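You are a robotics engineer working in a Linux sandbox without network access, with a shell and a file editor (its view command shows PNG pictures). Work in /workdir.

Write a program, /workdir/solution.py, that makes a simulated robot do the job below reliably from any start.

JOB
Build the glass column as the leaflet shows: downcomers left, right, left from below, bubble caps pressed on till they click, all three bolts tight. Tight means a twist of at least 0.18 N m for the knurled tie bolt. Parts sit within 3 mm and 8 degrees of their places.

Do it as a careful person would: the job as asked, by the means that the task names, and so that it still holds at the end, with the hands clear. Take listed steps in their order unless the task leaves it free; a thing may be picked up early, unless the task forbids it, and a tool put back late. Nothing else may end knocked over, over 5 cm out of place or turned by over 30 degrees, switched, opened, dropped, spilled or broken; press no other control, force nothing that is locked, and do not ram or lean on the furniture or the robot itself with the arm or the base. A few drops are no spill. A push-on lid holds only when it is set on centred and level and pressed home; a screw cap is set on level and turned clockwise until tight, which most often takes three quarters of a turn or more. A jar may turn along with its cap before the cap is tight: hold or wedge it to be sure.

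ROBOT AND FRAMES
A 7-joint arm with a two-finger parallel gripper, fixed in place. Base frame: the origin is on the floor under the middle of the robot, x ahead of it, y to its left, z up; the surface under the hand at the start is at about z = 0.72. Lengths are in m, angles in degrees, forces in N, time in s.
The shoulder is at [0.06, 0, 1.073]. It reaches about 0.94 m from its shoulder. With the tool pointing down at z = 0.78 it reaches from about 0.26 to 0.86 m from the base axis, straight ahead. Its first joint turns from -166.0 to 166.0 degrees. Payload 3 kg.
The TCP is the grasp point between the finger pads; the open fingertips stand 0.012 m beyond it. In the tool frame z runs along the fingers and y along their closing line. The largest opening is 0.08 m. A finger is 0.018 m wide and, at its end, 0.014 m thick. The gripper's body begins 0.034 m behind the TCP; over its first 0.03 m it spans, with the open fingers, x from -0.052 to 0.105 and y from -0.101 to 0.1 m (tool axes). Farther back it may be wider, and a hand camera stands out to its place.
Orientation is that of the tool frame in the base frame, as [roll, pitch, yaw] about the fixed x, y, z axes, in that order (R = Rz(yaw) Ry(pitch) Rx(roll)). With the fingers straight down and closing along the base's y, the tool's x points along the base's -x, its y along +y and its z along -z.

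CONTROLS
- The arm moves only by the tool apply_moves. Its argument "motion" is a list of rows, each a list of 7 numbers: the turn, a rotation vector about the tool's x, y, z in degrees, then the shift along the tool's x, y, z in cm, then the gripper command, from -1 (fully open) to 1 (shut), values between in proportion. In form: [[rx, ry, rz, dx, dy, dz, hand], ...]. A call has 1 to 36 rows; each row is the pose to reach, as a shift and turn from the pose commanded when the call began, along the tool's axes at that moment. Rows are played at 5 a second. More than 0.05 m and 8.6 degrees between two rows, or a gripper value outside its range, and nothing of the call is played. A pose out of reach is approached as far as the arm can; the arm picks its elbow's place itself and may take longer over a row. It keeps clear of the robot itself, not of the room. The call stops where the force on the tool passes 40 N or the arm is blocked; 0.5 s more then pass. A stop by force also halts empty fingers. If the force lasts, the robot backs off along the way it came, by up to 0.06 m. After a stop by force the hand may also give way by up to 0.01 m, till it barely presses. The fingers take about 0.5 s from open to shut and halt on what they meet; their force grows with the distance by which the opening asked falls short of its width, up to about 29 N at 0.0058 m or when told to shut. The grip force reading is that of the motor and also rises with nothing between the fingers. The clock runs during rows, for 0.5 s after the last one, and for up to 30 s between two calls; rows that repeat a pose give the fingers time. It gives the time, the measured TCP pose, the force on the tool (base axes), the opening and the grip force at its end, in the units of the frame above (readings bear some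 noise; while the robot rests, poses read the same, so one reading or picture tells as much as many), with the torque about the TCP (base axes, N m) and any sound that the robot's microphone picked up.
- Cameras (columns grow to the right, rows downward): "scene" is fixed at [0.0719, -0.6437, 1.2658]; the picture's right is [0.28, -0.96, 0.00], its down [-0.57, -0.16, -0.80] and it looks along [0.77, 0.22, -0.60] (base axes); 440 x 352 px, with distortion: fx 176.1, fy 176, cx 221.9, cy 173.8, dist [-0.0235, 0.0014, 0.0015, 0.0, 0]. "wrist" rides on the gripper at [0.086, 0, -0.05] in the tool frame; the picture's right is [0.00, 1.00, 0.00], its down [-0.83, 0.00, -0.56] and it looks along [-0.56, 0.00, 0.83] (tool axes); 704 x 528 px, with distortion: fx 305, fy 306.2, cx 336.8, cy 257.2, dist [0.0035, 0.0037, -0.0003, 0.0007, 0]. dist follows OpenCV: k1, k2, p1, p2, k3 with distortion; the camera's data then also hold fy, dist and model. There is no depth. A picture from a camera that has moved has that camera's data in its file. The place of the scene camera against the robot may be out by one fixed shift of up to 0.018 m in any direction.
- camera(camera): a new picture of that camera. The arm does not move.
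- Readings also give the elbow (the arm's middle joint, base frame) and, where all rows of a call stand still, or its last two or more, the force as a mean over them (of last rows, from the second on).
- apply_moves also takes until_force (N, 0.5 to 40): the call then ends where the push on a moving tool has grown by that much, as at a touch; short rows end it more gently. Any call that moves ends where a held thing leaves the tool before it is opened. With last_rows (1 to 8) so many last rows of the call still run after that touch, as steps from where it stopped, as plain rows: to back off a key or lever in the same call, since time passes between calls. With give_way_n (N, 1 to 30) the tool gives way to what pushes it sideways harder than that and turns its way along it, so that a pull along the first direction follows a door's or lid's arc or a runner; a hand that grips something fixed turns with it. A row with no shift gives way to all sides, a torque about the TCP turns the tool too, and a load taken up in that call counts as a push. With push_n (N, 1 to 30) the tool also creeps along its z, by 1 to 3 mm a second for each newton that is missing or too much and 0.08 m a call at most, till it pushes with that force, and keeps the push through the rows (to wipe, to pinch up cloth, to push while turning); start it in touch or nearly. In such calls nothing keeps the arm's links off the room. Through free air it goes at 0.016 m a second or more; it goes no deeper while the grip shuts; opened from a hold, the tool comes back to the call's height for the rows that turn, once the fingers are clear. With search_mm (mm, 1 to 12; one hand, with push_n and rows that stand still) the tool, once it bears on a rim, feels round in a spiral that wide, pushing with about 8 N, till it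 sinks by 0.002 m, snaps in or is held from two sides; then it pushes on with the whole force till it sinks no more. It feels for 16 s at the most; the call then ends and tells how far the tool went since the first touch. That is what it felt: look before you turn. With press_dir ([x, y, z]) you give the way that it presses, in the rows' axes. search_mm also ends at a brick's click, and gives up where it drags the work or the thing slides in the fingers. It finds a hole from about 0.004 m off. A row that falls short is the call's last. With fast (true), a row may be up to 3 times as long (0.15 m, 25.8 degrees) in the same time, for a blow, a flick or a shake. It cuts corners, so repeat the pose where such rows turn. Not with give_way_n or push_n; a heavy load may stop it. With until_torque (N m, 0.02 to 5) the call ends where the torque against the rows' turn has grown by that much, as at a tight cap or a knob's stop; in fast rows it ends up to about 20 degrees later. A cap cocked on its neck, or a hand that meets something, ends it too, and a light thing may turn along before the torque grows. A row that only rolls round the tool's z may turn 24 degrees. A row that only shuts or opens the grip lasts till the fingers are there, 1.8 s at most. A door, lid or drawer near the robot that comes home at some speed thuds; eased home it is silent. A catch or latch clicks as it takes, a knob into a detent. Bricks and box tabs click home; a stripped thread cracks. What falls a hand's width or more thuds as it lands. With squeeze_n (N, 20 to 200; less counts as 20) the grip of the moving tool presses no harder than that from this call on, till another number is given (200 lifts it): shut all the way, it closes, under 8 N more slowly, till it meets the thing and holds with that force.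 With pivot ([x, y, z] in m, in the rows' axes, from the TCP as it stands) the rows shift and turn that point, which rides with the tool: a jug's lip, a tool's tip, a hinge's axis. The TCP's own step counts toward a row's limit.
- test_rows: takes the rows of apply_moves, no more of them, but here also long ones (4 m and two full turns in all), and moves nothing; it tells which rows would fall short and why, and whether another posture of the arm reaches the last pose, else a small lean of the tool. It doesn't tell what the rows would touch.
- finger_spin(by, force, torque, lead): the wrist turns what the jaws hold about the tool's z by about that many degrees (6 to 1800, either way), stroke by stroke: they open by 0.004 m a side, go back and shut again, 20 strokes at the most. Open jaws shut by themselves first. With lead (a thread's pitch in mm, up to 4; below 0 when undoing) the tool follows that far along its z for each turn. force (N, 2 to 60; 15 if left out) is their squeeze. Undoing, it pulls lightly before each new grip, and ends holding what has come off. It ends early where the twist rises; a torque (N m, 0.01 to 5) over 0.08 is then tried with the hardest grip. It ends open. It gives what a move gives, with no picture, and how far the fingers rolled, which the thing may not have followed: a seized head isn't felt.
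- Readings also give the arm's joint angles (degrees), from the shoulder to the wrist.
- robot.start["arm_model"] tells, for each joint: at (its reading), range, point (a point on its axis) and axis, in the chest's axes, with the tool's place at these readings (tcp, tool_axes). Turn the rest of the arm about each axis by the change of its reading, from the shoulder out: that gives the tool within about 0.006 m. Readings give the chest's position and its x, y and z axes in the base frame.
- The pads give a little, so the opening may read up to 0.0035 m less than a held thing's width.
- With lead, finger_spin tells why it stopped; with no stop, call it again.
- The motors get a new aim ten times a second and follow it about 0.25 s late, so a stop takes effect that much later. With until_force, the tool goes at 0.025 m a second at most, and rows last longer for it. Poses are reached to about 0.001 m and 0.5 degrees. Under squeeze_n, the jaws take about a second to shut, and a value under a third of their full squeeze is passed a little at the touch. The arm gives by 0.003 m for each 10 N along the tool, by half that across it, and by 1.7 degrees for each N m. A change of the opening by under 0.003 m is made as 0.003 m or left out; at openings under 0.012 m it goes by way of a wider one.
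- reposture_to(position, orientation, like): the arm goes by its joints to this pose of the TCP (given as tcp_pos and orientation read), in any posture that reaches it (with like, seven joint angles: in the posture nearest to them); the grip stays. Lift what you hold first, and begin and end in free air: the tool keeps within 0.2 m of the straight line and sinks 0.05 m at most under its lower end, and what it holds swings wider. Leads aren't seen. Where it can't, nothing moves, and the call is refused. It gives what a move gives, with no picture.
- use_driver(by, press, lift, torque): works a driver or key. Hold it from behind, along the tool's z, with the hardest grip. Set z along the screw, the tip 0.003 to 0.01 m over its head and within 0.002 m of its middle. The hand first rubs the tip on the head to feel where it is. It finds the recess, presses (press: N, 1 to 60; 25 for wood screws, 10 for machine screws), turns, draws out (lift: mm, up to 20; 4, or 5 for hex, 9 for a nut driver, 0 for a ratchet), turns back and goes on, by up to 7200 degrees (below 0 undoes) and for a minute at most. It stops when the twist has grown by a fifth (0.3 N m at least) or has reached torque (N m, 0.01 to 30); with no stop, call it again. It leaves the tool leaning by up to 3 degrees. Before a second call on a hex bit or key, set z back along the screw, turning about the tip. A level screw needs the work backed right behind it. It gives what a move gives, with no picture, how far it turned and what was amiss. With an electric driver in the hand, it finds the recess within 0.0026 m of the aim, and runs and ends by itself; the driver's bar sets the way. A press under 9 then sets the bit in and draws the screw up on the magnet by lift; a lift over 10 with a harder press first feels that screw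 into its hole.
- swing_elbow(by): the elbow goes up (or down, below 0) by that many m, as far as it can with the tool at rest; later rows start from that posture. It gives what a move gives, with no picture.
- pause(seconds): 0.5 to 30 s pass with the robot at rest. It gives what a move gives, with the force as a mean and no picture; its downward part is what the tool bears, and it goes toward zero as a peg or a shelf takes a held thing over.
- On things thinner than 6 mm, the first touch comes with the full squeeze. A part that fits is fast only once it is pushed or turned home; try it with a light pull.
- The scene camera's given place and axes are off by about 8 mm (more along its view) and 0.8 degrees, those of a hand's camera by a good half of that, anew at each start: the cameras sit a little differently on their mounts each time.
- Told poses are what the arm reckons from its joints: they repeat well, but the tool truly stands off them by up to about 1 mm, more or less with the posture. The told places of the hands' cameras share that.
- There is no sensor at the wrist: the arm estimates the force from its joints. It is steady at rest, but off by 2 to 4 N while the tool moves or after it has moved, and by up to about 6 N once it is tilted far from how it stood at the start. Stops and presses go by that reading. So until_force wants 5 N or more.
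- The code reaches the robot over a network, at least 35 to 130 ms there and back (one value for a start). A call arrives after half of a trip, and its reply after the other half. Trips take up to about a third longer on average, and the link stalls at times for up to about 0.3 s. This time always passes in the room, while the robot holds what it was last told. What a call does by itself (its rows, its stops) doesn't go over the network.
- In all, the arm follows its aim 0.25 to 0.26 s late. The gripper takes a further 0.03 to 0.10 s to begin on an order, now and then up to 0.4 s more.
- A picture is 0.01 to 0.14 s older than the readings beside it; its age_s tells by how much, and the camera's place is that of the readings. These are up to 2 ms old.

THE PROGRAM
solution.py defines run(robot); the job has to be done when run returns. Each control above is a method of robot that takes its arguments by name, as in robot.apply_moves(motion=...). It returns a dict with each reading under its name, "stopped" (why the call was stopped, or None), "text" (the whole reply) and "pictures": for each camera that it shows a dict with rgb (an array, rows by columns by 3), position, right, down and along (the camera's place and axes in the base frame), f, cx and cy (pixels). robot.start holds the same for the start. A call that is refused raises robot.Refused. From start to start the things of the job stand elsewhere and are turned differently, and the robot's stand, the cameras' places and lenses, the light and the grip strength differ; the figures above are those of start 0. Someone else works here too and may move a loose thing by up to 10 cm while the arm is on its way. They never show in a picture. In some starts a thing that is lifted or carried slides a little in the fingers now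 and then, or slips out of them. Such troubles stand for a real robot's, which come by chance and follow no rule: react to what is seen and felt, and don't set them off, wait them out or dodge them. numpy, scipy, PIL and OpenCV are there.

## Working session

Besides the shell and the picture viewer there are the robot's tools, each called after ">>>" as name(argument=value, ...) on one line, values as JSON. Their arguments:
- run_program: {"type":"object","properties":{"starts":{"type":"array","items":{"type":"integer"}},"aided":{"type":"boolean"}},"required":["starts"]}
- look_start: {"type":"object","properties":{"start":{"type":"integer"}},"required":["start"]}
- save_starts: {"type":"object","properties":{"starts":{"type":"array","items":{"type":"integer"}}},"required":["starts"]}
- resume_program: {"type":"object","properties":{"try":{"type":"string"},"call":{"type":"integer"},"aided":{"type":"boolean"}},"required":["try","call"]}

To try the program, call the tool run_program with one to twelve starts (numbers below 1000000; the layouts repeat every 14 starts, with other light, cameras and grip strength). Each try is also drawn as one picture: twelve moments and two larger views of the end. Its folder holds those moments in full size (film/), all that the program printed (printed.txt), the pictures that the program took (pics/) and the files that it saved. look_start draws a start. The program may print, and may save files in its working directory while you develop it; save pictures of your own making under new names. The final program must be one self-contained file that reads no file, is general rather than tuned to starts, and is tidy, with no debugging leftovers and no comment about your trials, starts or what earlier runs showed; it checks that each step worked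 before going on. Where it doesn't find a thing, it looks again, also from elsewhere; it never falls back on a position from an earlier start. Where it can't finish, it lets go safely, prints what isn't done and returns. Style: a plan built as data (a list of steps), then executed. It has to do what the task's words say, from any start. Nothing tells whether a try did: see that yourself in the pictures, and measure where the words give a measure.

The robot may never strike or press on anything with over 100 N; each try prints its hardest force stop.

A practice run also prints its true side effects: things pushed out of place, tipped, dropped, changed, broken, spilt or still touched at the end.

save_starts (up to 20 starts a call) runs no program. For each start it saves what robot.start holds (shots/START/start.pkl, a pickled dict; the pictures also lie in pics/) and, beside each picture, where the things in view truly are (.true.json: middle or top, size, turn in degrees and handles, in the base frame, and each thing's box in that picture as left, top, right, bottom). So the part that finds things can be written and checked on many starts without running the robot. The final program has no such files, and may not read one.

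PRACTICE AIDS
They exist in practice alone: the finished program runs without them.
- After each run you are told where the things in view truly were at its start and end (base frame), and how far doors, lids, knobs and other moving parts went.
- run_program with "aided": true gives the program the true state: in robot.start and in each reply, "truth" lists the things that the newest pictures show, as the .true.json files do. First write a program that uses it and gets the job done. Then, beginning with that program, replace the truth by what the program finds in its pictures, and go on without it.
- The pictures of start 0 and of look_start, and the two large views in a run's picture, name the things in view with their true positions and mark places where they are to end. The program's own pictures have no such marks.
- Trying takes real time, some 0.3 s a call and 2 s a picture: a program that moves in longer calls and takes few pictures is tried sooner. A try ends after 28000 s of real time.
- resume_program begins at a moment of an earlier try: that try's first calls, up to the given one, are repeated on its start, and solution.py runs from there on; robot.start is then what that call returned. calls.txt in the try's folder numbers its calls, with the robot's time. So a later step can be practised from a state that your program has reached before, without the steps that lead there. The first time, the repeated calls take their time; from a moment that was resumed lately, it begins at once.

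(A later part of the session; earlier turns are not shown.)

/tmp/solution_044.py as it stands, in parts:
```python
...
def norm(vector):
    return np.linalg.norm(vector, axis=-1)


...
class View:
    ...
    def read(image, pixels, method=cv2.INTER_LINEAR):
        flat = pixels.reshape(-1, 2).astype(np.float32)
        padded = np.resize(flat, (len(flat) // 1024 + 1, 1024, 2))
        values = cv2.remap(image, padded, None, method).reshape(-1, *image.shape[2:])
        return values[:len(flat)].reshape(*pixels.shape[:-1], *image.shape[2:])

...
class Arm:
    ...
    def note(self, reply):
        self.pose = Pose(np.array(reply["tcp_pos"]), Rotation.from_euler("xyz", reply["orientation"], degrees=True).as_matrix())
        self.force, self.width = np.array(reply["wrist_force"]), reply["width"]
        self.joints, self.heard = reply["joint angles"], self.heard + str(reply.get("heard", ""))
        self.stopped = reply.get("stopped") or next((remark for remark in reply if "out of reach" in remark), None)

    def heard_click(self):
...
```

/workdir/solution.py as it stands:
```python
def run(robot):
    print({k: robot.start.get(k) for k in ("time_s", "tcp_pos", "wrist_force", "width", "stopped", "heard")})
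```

View /tmp/sheet2.png

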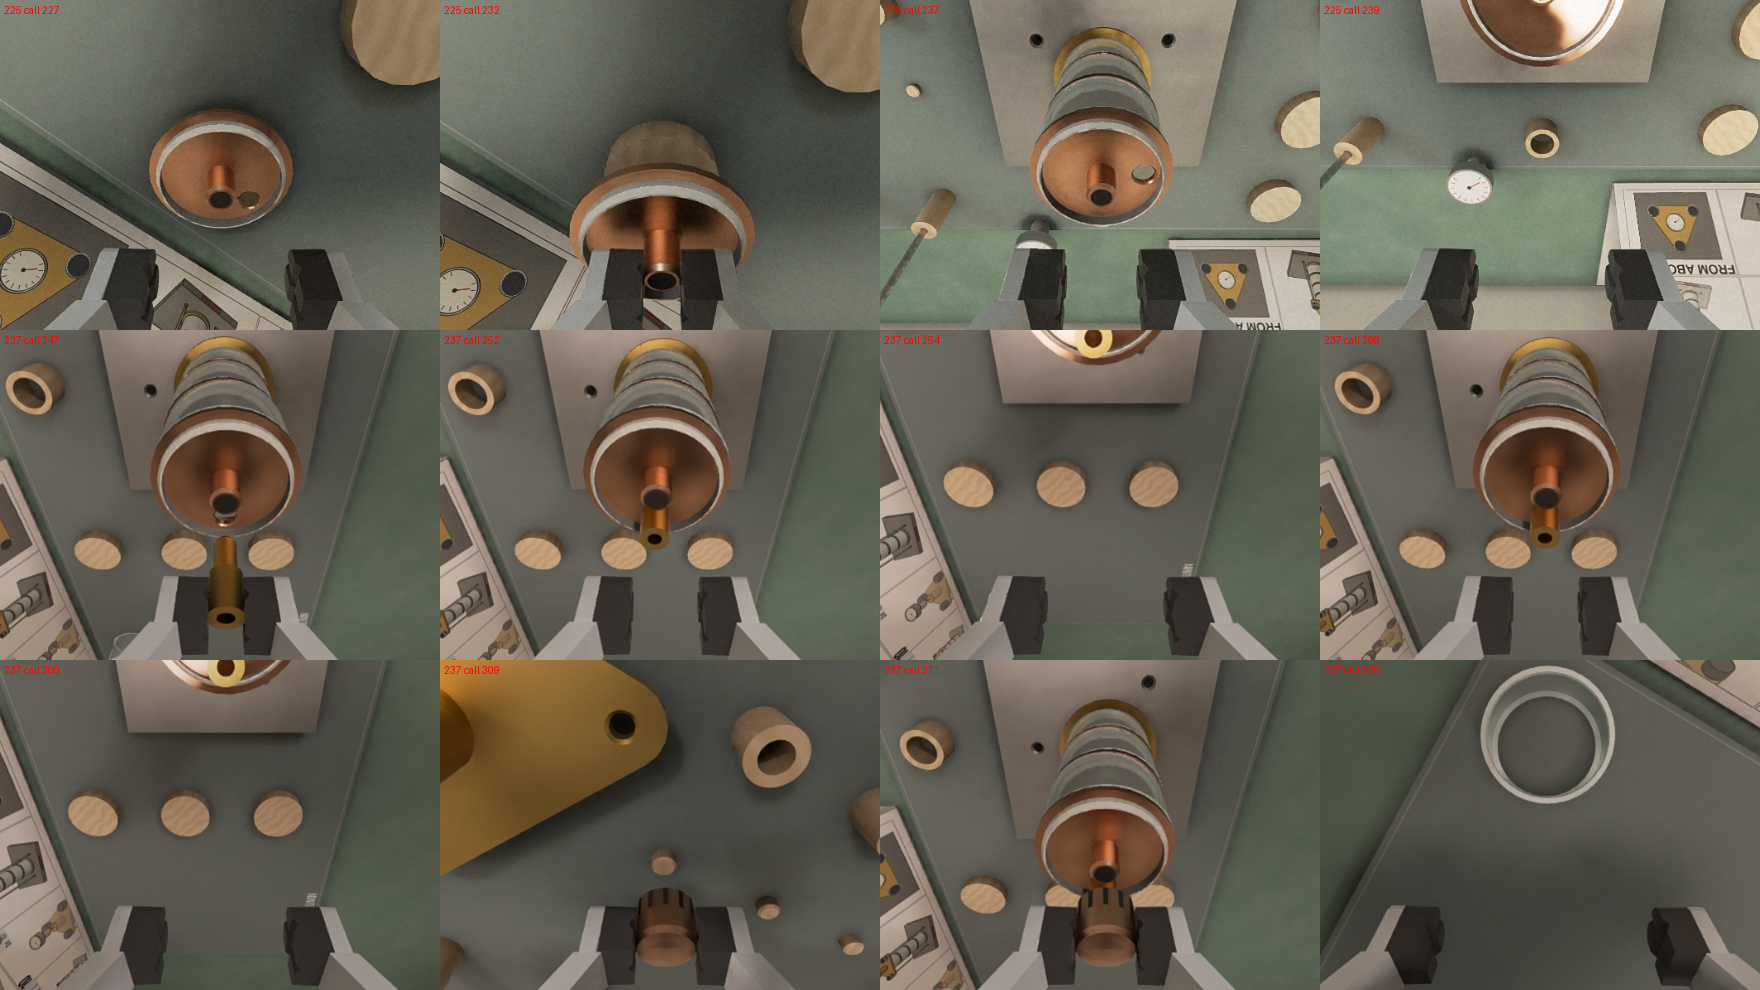

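```bash
cd /workdir; for d in runs/045_* runs/044_*; do echo -n "$d: "; grep -v "apply_moves\|camera" $d/calls.txt | tr '\n' ';'; echo; done; python - <<'E'
for s,a,b in ((232,286,400),(231,270,378)):
    rows=[l.split() for l in open(f'/workdir/runs/045_start{s}/calls.txt')]
    t=[float(r[1]) for r in rows]; k=[r[3] for r in rows]
    print(s,' '.join(f"{i+1}:{'C' if k[i]=='camera' else '' if k[i]=='apply_moves' else k[i]}{t[i]-t[i-1]:.1f}" for i in range(a,b)))
E
ls runs/047_start232; wc -l runs/047_start232/calls.txt
```

```text
runs/045_start222: 75 110.3 s swing_elbow;
runs/045_start225: 3 6.1 s reposture_to;31 45.2 s swing_elbow;34 48.2 s swing_elbow;223 319.9 s swing_elbow;
runs/045_start226: 3 6.1 s reposture_to;75 112.9 s swing_elbow;
runs/045_start227: 
runs/045_start228: 3 5.5 s reposture_to;16 26.7 s swing_elbow;19 28.7 s swing_elbow;24 36.3 s swing_elbow;164 233.4 s swing_elbow;
runs/045_start229: 3 6.3 s reposture_to;10 14.9 s swing_elbow;76 111.1 s swing_elbow;
runs/045_start230: 
runs/045_start231: 3 5.2 s reposture_to;
runs/045_start232: 3 6.9 s reposture_to;
runs/045_start233: 3 6.6 s reposture_to;74 121.8 s swing_elbow;137 207.1 s swing_elbow;702 1128.9 s swing_elbow;
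runs/045_start234: 3 6.2 s reposture_to;13 20.8 s swing_elbow;
runs/045_start237: 76 117.2 s swing_elbow;
runs/044_start212: 3 4.8 s reposture_to;74 111.4 s swing_elbow;
runs/044_start213: 
runs/044_start214: 
runs/044_start215: 
runs/044_start216: 3 5.8 s reposture_to;10 14.9 s swing_elbow;
runs/044_start217: 3 5.2 s reposture_to;33 47.0 s swing_elbow;
runs/044_start218: 5 10.7 s reposture_to;77 122.1 s swing_elbow;660 1040.3 s swing_elbow;
runs/044_start219: 3 5.4 s reposture_to;21 32.8 s swing_elbow;75 125.0 s swing_elbow;612 951.7 s swing_elbow;
runs/044_start220: 3 5.6 s reposture_to;
runs/044_start221: 3 5.6 s reposture_to;75 130.8 s swing_elbow;738 1163.4 s swing_elbow;741 1170.4 s swing_elbow;744 1172.3 s swing_elbow;749 1179.6 s swing_elbow;
runs/044_start223: 74 114.8 s swing_elbow;
runs/044_start224: 3 6.0 s reposture_to;13 20.8 s swing_elbow;733 1188.1 s swing_elbow;
232 287:1.0 288:3.9 289:C0.1 290:1.2 291:C0.1 292:1.6 293:2.2 294:1.2 295:1.4 296:C0.0 297:4.4 298:C0.1 299:1.1 300:2.0 301:0.9 302:1.2 303:1.4 304:C0.1 305:1.2 306:C0.1 307:3.8 308:C0.1 309:1.2 310:C0.1 311:1.8 312:2.2 313:1.2 314:1.4 315:C0.1 316:3.8 317:C0.1 318:1.1 319:2.0 320:0.9 321:1.2 322:1.4 323:C0.1 324:1.2 325:C0.1 326:2.5 327:C0.0 328:1.2 329:C0.1 330:1.6 331:2.2 332:1.1 333:1.8 334:C0.1 335:3.0 336:C0.1 337:1.1 338:2.2 339:6.4 340:1.6 341:1.1 342:1.2 343:1.4 344:C0.1 345:1.2 346:C0.1 347:2.6 348:C0.1 349:1.2 350:C0.1 351:1.6 352:2.1 353:1.2 354:1.8 355:C0.1 356:4.4 357:C0.0 358:1.1 359:1.4 360:1.4 361:2.2 362:6.4 363:1.3 364:3.2 365:C0.1 366:1.0 367:2.2 368:6.5 369:1.5 370:1.0 371:1.2 372:1.2 373:1.4 374:C0.1 375:1.2 376:C0.0 377:4.6 378:C0.1 379:1.2 380:C0.0 381:1.7 382:2.2 383:1.2 384:1.8 385:C0.1 386:3.9 387:C0.1 388:1.0 389:1.4 390:1.4 391:2.2 392:6.5 393:1.5 394:1.2 395:1.0 396:1.4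 397:C0.1 398:1.2 399:C0.0 400:4.0
231 271:1.0 272:1.4 273:0.9 274:5.9 275:C0.1 276:1.1 277:C0.1 278:2.0 279:2.2 280:1.6 281:1.4 282:C0.1 283:6.7 284:C0.0 285:1.1 286:1.9 287:1.2 288:1.3 289:C0.1 290:1.2 291:C0.0 292:4.1 293:C0.1 294:1.1 295:C0.1 296:2.0 297:2.1 298:1.2 299:1.3 300:C0.1 301:3.7 302:C0.1 303:1.0 304:1.4 305:1.9 306:1.0 307:1.1 308:1.4 309:C0.0 310:1.2 311:C0.1 312:2.9 313:C0.0 314:1.2 315:C0.1 316:1.5 317:2.1 318:1.2 319:1.7 320:C0.1 321:2.9 322:C0.0 323:1.0 324:1.4 325:1.3 326:2.2 327:6.4 328:1.4 329:0.9 330:1.4 331:1.4 332:C0.0 333:1.2 334:C0.0 335:2.7 336:C0.0 337:1.2 338:C0.0 339:1.6 340:2.1 341:1.2 342:1.7 343:C0.1 344:4.3 345:C0.0 346:1.0 347:2.3 348:6.4 349:1.6 350:1.1 351:1.1 352:1.4 353:C0.0 354:1.2 355:C0.1 356:3.8 357:C0.0 358:1.4 359:C0.1 360:1.5 361:2.1 362:1.2 363:1.7 364:C0.1 365:3.6 366:C0.1 367:1.0 368:1.3 369:1.4 370:2.2 371:6.4 372:1.5 373:1.2 374:1.3 375:C0.1 376:1.1 377:C0.1 378:3.5
calls.txt
film
film.png
pics
printed.txt
solution.py
749 runs/047_start232/calls.txt
```

```bash
cd /workdir; python - <<'E'
def T(r): return [float(l.split()[1]) for l in open(f'/workdir/runs/{r}/calls.txt')]
a,b=T('045_start232'),T('047_start232')
print([(i+1,round(a[i]-a[i-1],1),round(b[i]-b[i-1],1)) for i in range(1,749) if abs((a[i]-a[i-1])-(b[i]-b[i-1]))>0.25][:30])
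print([(i+1,a[i],b[i]) for i in range(0,749,60)])
E
cat build.py; grep -n "# dev" src/*.py | cut -c1-220 | head -20
```

```text
[(261, 1.2, 1.9), (263, 5.9, 6.7), (294, 1.2, 1.7), (316, 3.8, 1.9), (326, 2.5, 2.2), (328, 1.2, 0.8), (335, 3.0, 0.8), (339, 6.4, 5.7), (347, 2.6, 1.1), (349, 1.2, 0.9), (356, 4.4, 0.9), (362, 6.4, 3.1), (363, 1.3, 1.6), (364, 3.2, 2.4), (368, 6.5, 4.7), (377, 4.6, 5.0), (402, 3.1, 4.4), (408, 2.8, 4.8), (414, 2.0, 2.4), (438, 2.4, 2.0), (444, 2.8, 2.0), (455, 3.9, 4.4), (459, 2.8, 4.4), (465, 2.0, 0.9), (468, 2.0, 3.9), (474, 2.1, 1.5), (477, 2.4, 2.1), (478, 1.0, 1.8), (480, 1.9, 2.3), (482, 1.8, 2.7)]
[(1, 0.1, 0.1), (61, 91.4, 91.4), (121, 172.6, 172.6), (181, 252.0, 252.0), (241, 331.9, 331.9), (301, 418.1, 420.1), (361, 497.3, 488.9), (421, 602.3, 592.3), (481, 709.2, 701.6), (541, 816.1, 817.9), (601, 932.5, 933.5), (661, 1035.6, 1037.8), (721, 1126.3, 1133.5)]
"""build.py dev [RUN 'step title' [STEPS]] | final"""
import glob,sys,re,pickle,base64
s=''.join(open(f).read() for f in sorted(glob.glob('/workdir/src/[a-z]_*.py')))
if sys.argv[1]=='final':
    s=''.join(l for l in s.splitlines(True) if not l.rstrip().endswith('# dev'))
else:
    r=None;n=99
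    if len(sys.argv)==3: n=int(sys.argv[2])
    if len(sys.argv)>3:
        c=[c for c in pickle.load(open(f'/workdir/runs/{sys.argv[2]}/cps.pkl','rb')).values() if c['next']==sys.argv[3]][0]
        r=base64.b64encode(pickle.dumps([c])).decode(); print('resume at call',c['n'])
        if len(sys.argv)>4: n=int(sys.argv[4])
    s+=open('/workdir/dev/hook.py').read()+f'RESUME={r!r}\nSTEPS={n}\n'
compile(s,'solution.py','exec'); open('/workdir/solution.py','w').write(s); print(len(s.splitlines()),'lines')
src/f_plan.py:135:        self.least = least  # dev
src/g_job.py:74:        trace("mount", arm.mount, foot)  # dev
src/g_job.py:83:        trace("foot", seen, (seen.at - foot.at) * 1000, seen.yaw - foot.yaw)  # dev
src/g_job.py:94:        trace("survey", len(self.loose), *self.loose)  # dev
src/g_job.py:166:        trace("examined", seen)  # dev
src/g_job.py:188:            trace("on top", *found)  # dev
src/g_job.py:196:        trace("review", seen, (seen.at - thing.at) * 1000)  # dev
src/g_job.py:241:        trace("in hand", locate([view], thing, IN_GRIP), replace(self.in_hand(), score=most))  # dev
src/g_job.py:257:            trace("lined up", (self.held.carried_by(arm.pose).at - goal.point(z=depth)) * 1000)  # dev
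src/g_job.py:261:            trace("lowered", (arm.pose.at - home.at) * 1000, arm.force - unloaded)  # dev
src/g_job.py:273:            before = arm.pose, arm.force  # dev
src/g_job.py:275:            trace("trued", (pose.at - before[0].at) * 1000, (arm.pose.at - before[0].at) * 1000, arm.force - before[1])  # dev
src/g_job.py:285:        trace("touched", (arm.pose.at - start.at) * 1000, arm.force, arm.heard)  # dev
src/g_job.py:290:                trace("pressed", (arm.pose.at - start.at) * 1000, arm.force, arm.heard)  # dev
src/g_job.py:319:                trace("way", room.least, *poses)  # dev
src/g_job.py:392:        trace("placed", seen, (seen.at - goal.at) * 1000, wrap(seen.yaw - goal.yaw))  # dev
src/g_job.py:423:        trace("stroke", name, self.turned[name], tight, arm.force, arm.heard)  # dev
src/g_job.py:437:        trace("knob", name, (height - 0.012 - bolt.top[2]) * 1000, arm.force)  # dev
src/g_job.py:452:        trace("run down", gained, self.turned[name])  # dev
src/g_job.py:462:            self.arm.look()  # dev
```

View /workdir/runs/045_start232/film.png

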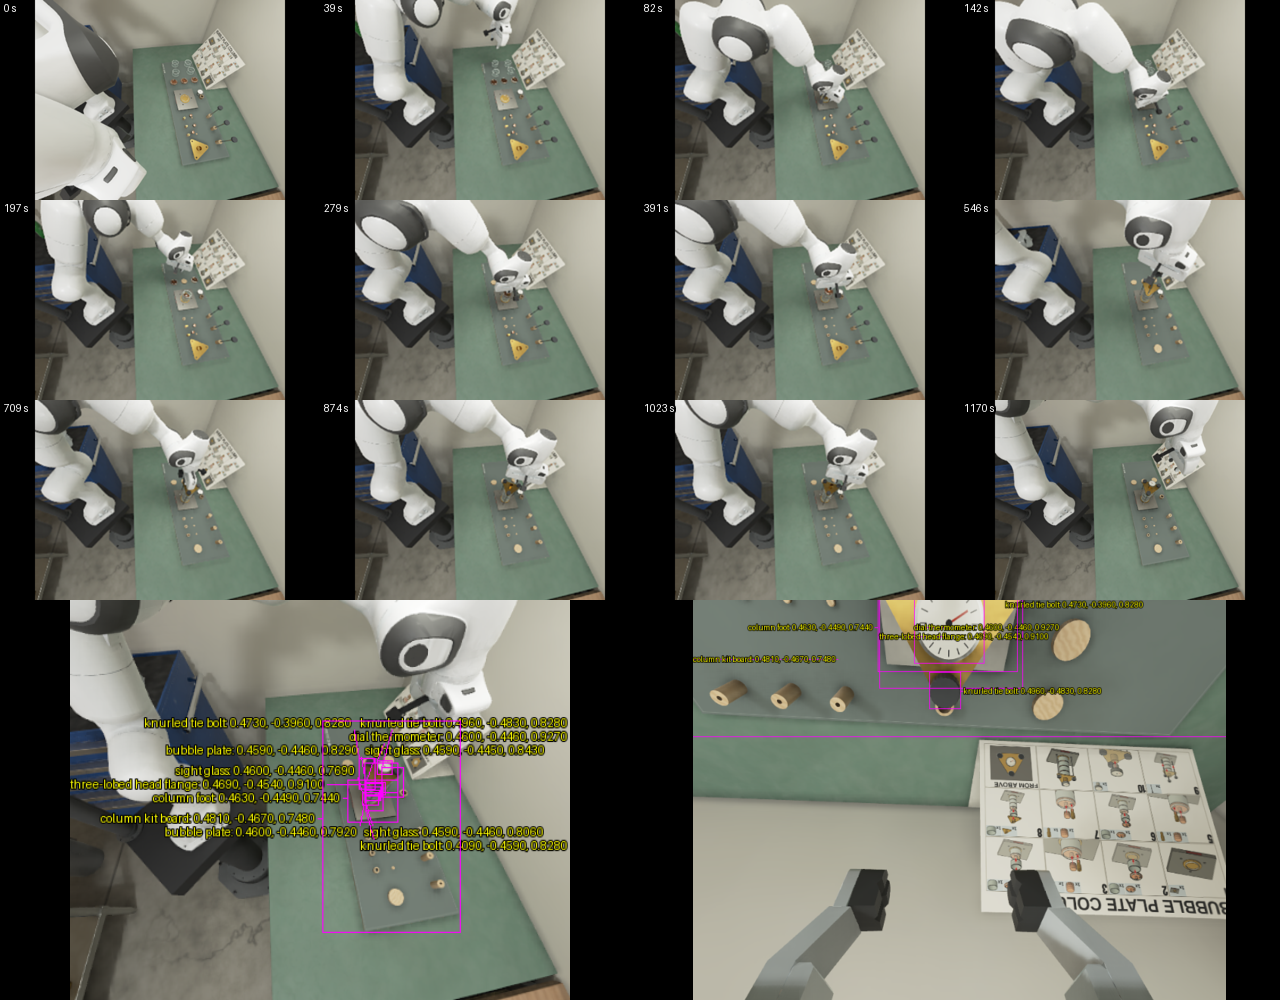

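```bash
cd /workdir; python - <<'E'
s=open('/tmp/solution_044.py').read()
old='''        self.stopped = reply.get("stopped") or next((remark for remark in reply if "out of reach" in remark), None)
'''
assert s.count(old)==1
s=s.replace(old,old+'''        if norm(self.force) > 28 or (self.stopped and "torque" not in self.stopped and "twist" not in self.stopped):
            import traceback
            print("   ?", reply["time_s"], self.force, str(self.stopped)[:90], [f.name for f in traceback.extract_stack()[-5:-2]])
''')
open('solution.py','w').write(s)
E
python -m py_compile solution.py && echo ok
```

```text
ok
```

>>> run_program(starts=[231,232], aided=false)

```text
start 231: the program ran to its end; ended at 1092 s after 716 calls; force stops 1, the hardest at 40 N; side effects: none; picture: runs/048_start231/film.png
truly, at the start (base frame, m): sight glass middle [0.753, 0.518, 0.749], turned 17.0 degrees; bubble plate middle [0.77, 0.28, 0.75], turned 90.0 degrees; brass downcomer middle [0.595, -0.04, 0.75], turned -90.0 degrees; sight glass middle [0.776, 0.373, 0.749], turned 28.0 degrees; bubble plate middle [0.68, 0.28, 0.75], turned -90.0 degrees; brass downcomer middle [0.595, -0.095, 0.75], turned -90.0 degrees; sight glass middle [0.631, 0.49, 0.749], turned -16.0 degrees; bubble plate middle [0.59, 0.28, 0.75], turned 90.0 degrees; brass downcomer middle [0.595, -0.15, 0.75], turned -90.0 degrees; sight glass middle [0.674, 0.386, 0.749], turned -36.0 degrees; three-lobed head flange middle [0.648, -0.235, 0.757], turned -90.0 degrees; dial thermometer middle [0.802, 0.113, 0.752], turned -3.0 degrees; bubble cap middle [0.626, -0.055, 0.741], turned -92.0 degrees; bubble cap middle [0.655, -0.095, 0.741], turned -90.0 degrees; bubble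 cap middle [0.655, -0.15, 0.741], turned -90.0 degrees; knurled tie bolt middle [0.77, -0.05, 0.821], turned -90.0 degrees
truly, at the end (base frame, m): sight glass middle [0.641, 0.109, 0.88], turned -102.0 degrees; bubble plate middle [0.641, 0.109, 0.866], turned 90.0 degrees; sight glass middle [0.641, 0.109, 0.806], turned 57.0 degrees; bubble plate middle [0.64, 0.109, 0.792], turned 89.0 degrees; sight glass middle [0.641, 0.109, 0.843], turned -76.0 degrees; bubble plate middle [0.641, 0.109, 0.829], turned -89.0 degrees; sight glass middle [0.64, 0.11, 0.769], turned -51.0 degrees; three-lobed head flange middle [0.653, 0.11, 0.91], turned -90.0 degrees; dial thermometer middle [0.641, 0.11, 0.927], turned -88.0 degrees; knurled tie bolt middle [0.692, 0.11, 0.828], turned -127.0 degrees; knurled tie bolt middle [0.614, 0.155, 0.828], turned -48.0 degrees; knurled tie bolt middle [0.614, 0.065, 0.828], turned -76.0 degrees; column foot middle [0.645, 0.11, 0.744], turned -90.0 degrees; column kit board middle [0.67, 0.11, 0.748], turned -90.0 degrees
find the foot
find the parts
fit glass 1
fit plate 1
fit downcomer 1
fit cap 1
   ? 152.3 [1.  1.1 2.3] stopped in row 12: the force on the tool changed by as much as was asked; the commanded po ['fit', 'insert', 'feel']
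   ? 159.1 [0.9 0.9 2.1] stopped in row 11: the force on the tool changed by as much as was asked; the commanded po ['fit', 'press', 'feel']
fit glass 2
fit plate 2
fit downcomer 2
fit cap 2
fit glass 3
fit plate 3
fit downcomer 3
fit cap 3
   ? 372.3 [1.2 1.3 1.7] stopped in row 11: the force on the tool changed by as much as was asked; the commanded po ['fit', 'press', 'feel']
fit glass 4
fit flange
   ? 416.2 [1.  1.3 0.5] stopped in row 1: the force on the tool passed its limit at 40 N (the readings are from af ['fetch', 'take', 'grip']
fit bolt 1
   ? 452.8 [0.9 0.6 1.7] stopped in row 5: the force on the tool changed by as much as was asked; the commanded pos ['fit', 'insert', 'feel']
fit bolt 2
   ? 483.6 [0.8 0.  0.1] stopped in row 5: the force on the tool changed by as much as was asked; the commanded pos ['fit', 'insert', 'feel']
fit bolt 3
screw bolt 1 in
   ? 527.3 [0.6 1.  1.3] stopped in row 12: the force on the tool changed by as much as was asked; the commanded po ['run_down', 'knob_height', 'feel']
   ? 622.9 [-0.8  1.   1.5] stopped in row 15: the force on the tool changed by as much as was asked; the commanded po ['run_down', 'knob_height', 'feel']
screw bolt 2 in
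   ? 629.9 [ 1.9 -0.1  3. ] stopped in row 11: the force on the tool changed by as much as was asked; the commanded po ['run_down', 'knob_height', 'feel']
   ? 728.6 [0.5 0.9 1.8] stopped in row 16: the force on the tool changed by as much as was asked; the commanded po ['run_down', 'knob_height', 'feel']
screw bolt 3 in
   ? 735.3 [1.2 1.3 0. ] stopped in row 9: the force on the tool changed by as much as was asked; the commanded pos ['run_down', 'knob_height', 'feel']
   ? 833.6 [0.6 0.7 1.9] stopped in row 15: the force on the tool changed by as much as was asked; the commanded po ['run_down', 'knob_height', 'feel']
tighten the bolts
fit the thermometer
the column is built

start 232: the program ran to its end; ended at 1166 s after 748 calls; force stops 0; side effects: none; picture: runs/048_start232/film.png
truly, at the start (base frame, m): sight glass middle [0.806, -0.276, 0.749], turned -135.0 degrees; bubble plate middle [0.672, -0.417, 0.75], turned 45.0 degrees; brass downcomer middle [0.322, -0.52, 0.75], turned -135.0 degrees; sight glass middle [0.739, -0.343, 0.749], turned -135.0 degrees; bubble plate middle [0.608, -0.354, 0.75], turned -135.0 degrees; brass downcomer middle [0.283, -0.559, 0.75], turned -135.0 degrees; sight glass middle [0.73, -0.183, 0.749], turned 35.0 degrees; bubble plate middle [0.544, -0.29, 0.75], turned 45.0 degrees; brass downcomer middle [0.244, -0.598, 0.75], turned -135.0 degrees; sight glass middle [0.637, -0.248, 0.749], turned 7.0 degrees; three-lobed head flange middle [0.221, -0.695, 0.757], turned -135.0 degrees; dial thermometer middle [0.573, -0.512, 0.751], turned 47.0 degrees; bubble cap middle [0.372, -0.547, 0.741], turned -47.0 degrees; bubble cap middle [0.325, -0.601, 0.741], turned -135.0 degrees; bubble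 cap middle [0.279, -0.615, 0.741], turned 69.0 degrees; knurled tie bolt middle [0.438, -0.651, 0.821], turned -135.0 degrees
truly, at the end (base frame, m): sight glass middle [0.46, -0.446, 0.806], turned -167.0 degrees; bubble plate middle [0.46, -0.446, 0.792], turned 44.0 degrees; sight glass middle [0.46, -0.446, 0.843], turned -26.0 degrees; bubble plate middle [0.46, -0.446, 0.829], turned -136.0 degrees; sight glass middle [0.46, -0.446, 0.769], turned -9.0 degrees; three-lobed head flange middle [0.469, -0.455, 0.91], turned -136.0 degrees; dial thermometer middle [0.46, -0.446, 0.927], turned -133.0 degrees; knurled tie bolt middle [0.496, -0.483, 0.828], turned -148.0 degrees; knurled tie bolt middle [0.473, -0.395, 0.828], turned -74.0 degrees; knurled tie bolt middle [0.409, -0.459, 0.828], turned -101.0 degrees; column foot middle [0.463, -0.449, 0.744], turned -135.0 degrees; column kit board middle [0.481, -0.467, 0.748], turned -135.0 degrees
find the foot
find the parts
   ? 34.9 [ 0.9 -0.4 -1.3] out of reach, approached as far as the arm can ['attempt', 'survey', 'look_from']
fit glass 1
fit plate 1
fit downcomer 1
   ? 110.3 [0.9 0.5 0.4] out of reach, approached as far as the arm can ['fetch', 'examine', 'travel']
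fit cap 1
fit glass 2
fit plate 2
fit downcomer 2
fit cap 2
   ? 272.2 [0.5 0.7 0.7] stopped in row 11: the force on the tool changed by as much as was asked; the commanded po ['fit', 'press', 'feel']
fit glass 3
fit plate 3
fit downcomer 3
fit cap 3
  the cap is no longer where it was
fit cap 3
fit glass 4
fit flange
fit bolt 1
   ? 518.8 [-0.4 -1.3  3. ] stopped in row 5: the force on the tool changed by as much as was asked; the commanded pos ['fit', 'insert', 'feel']
fit bolt 2
   ? 550.4 [ 0.1 -0.5  2.6] stopped in row 5: the force on the tool changed by as much as was asked; the commanded pos ['fit', 'insert', 'feel']
fit bolt 3
screw bolt 1 in
   ? 596.7 [-0.6  1.3  3. ] stopped in row 11: the force on the tool changed by as much as was asked; the commanded po ['run_down', 'knob_height', 'feel']
   ? 690.9 [-0.1  0.3  2.6] stopped in row 16: the force on the tool changed by as much as was asked; the commanded po ['run_down', 'knob_height', 'feel']
screw bolt 2 in
   ? 698.3 [-0.4  0.3  2. ] stopped in row 12: the force on the tool changed by as much as was asked; the commanded po ['run_down', 'knob_height', 'feel']
   ? 796.1 [ 0.5 -0.3  4.1] stopped in row 14: the force on the tool changed by as much as was asked; the commanded po ['run_down', 'knob_height', 'feel']
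screw bolt 3 in
   ? 803.5 [-0.5  0.9  3.1] stopped in row 12: the force on the tool changed by as much as was asked; the commanded po ['run_down', 'knob_height', 'feel']
   ? 898.4 [1.2 0.1 2.4] stopped in row 16: the force on the tool changed by as much as was asked; the commanded po ['run_down', 'knob_height', 'feel']
tighten the bolts
fit the thermometer
the column is built
```

```bash
cd /workdir; cp /tmp/solution_044.py solution.py; cmp solution.py runs/045_start231/solution.py && echo "final restored"; grep -c traceback solution.py; ls runs | sed 's/.*start//' | sort -n | uniq | tail -8 | tr '\n' ' '
```

```text
final restored
0
228 229 230 231 232 233 234 237 
```

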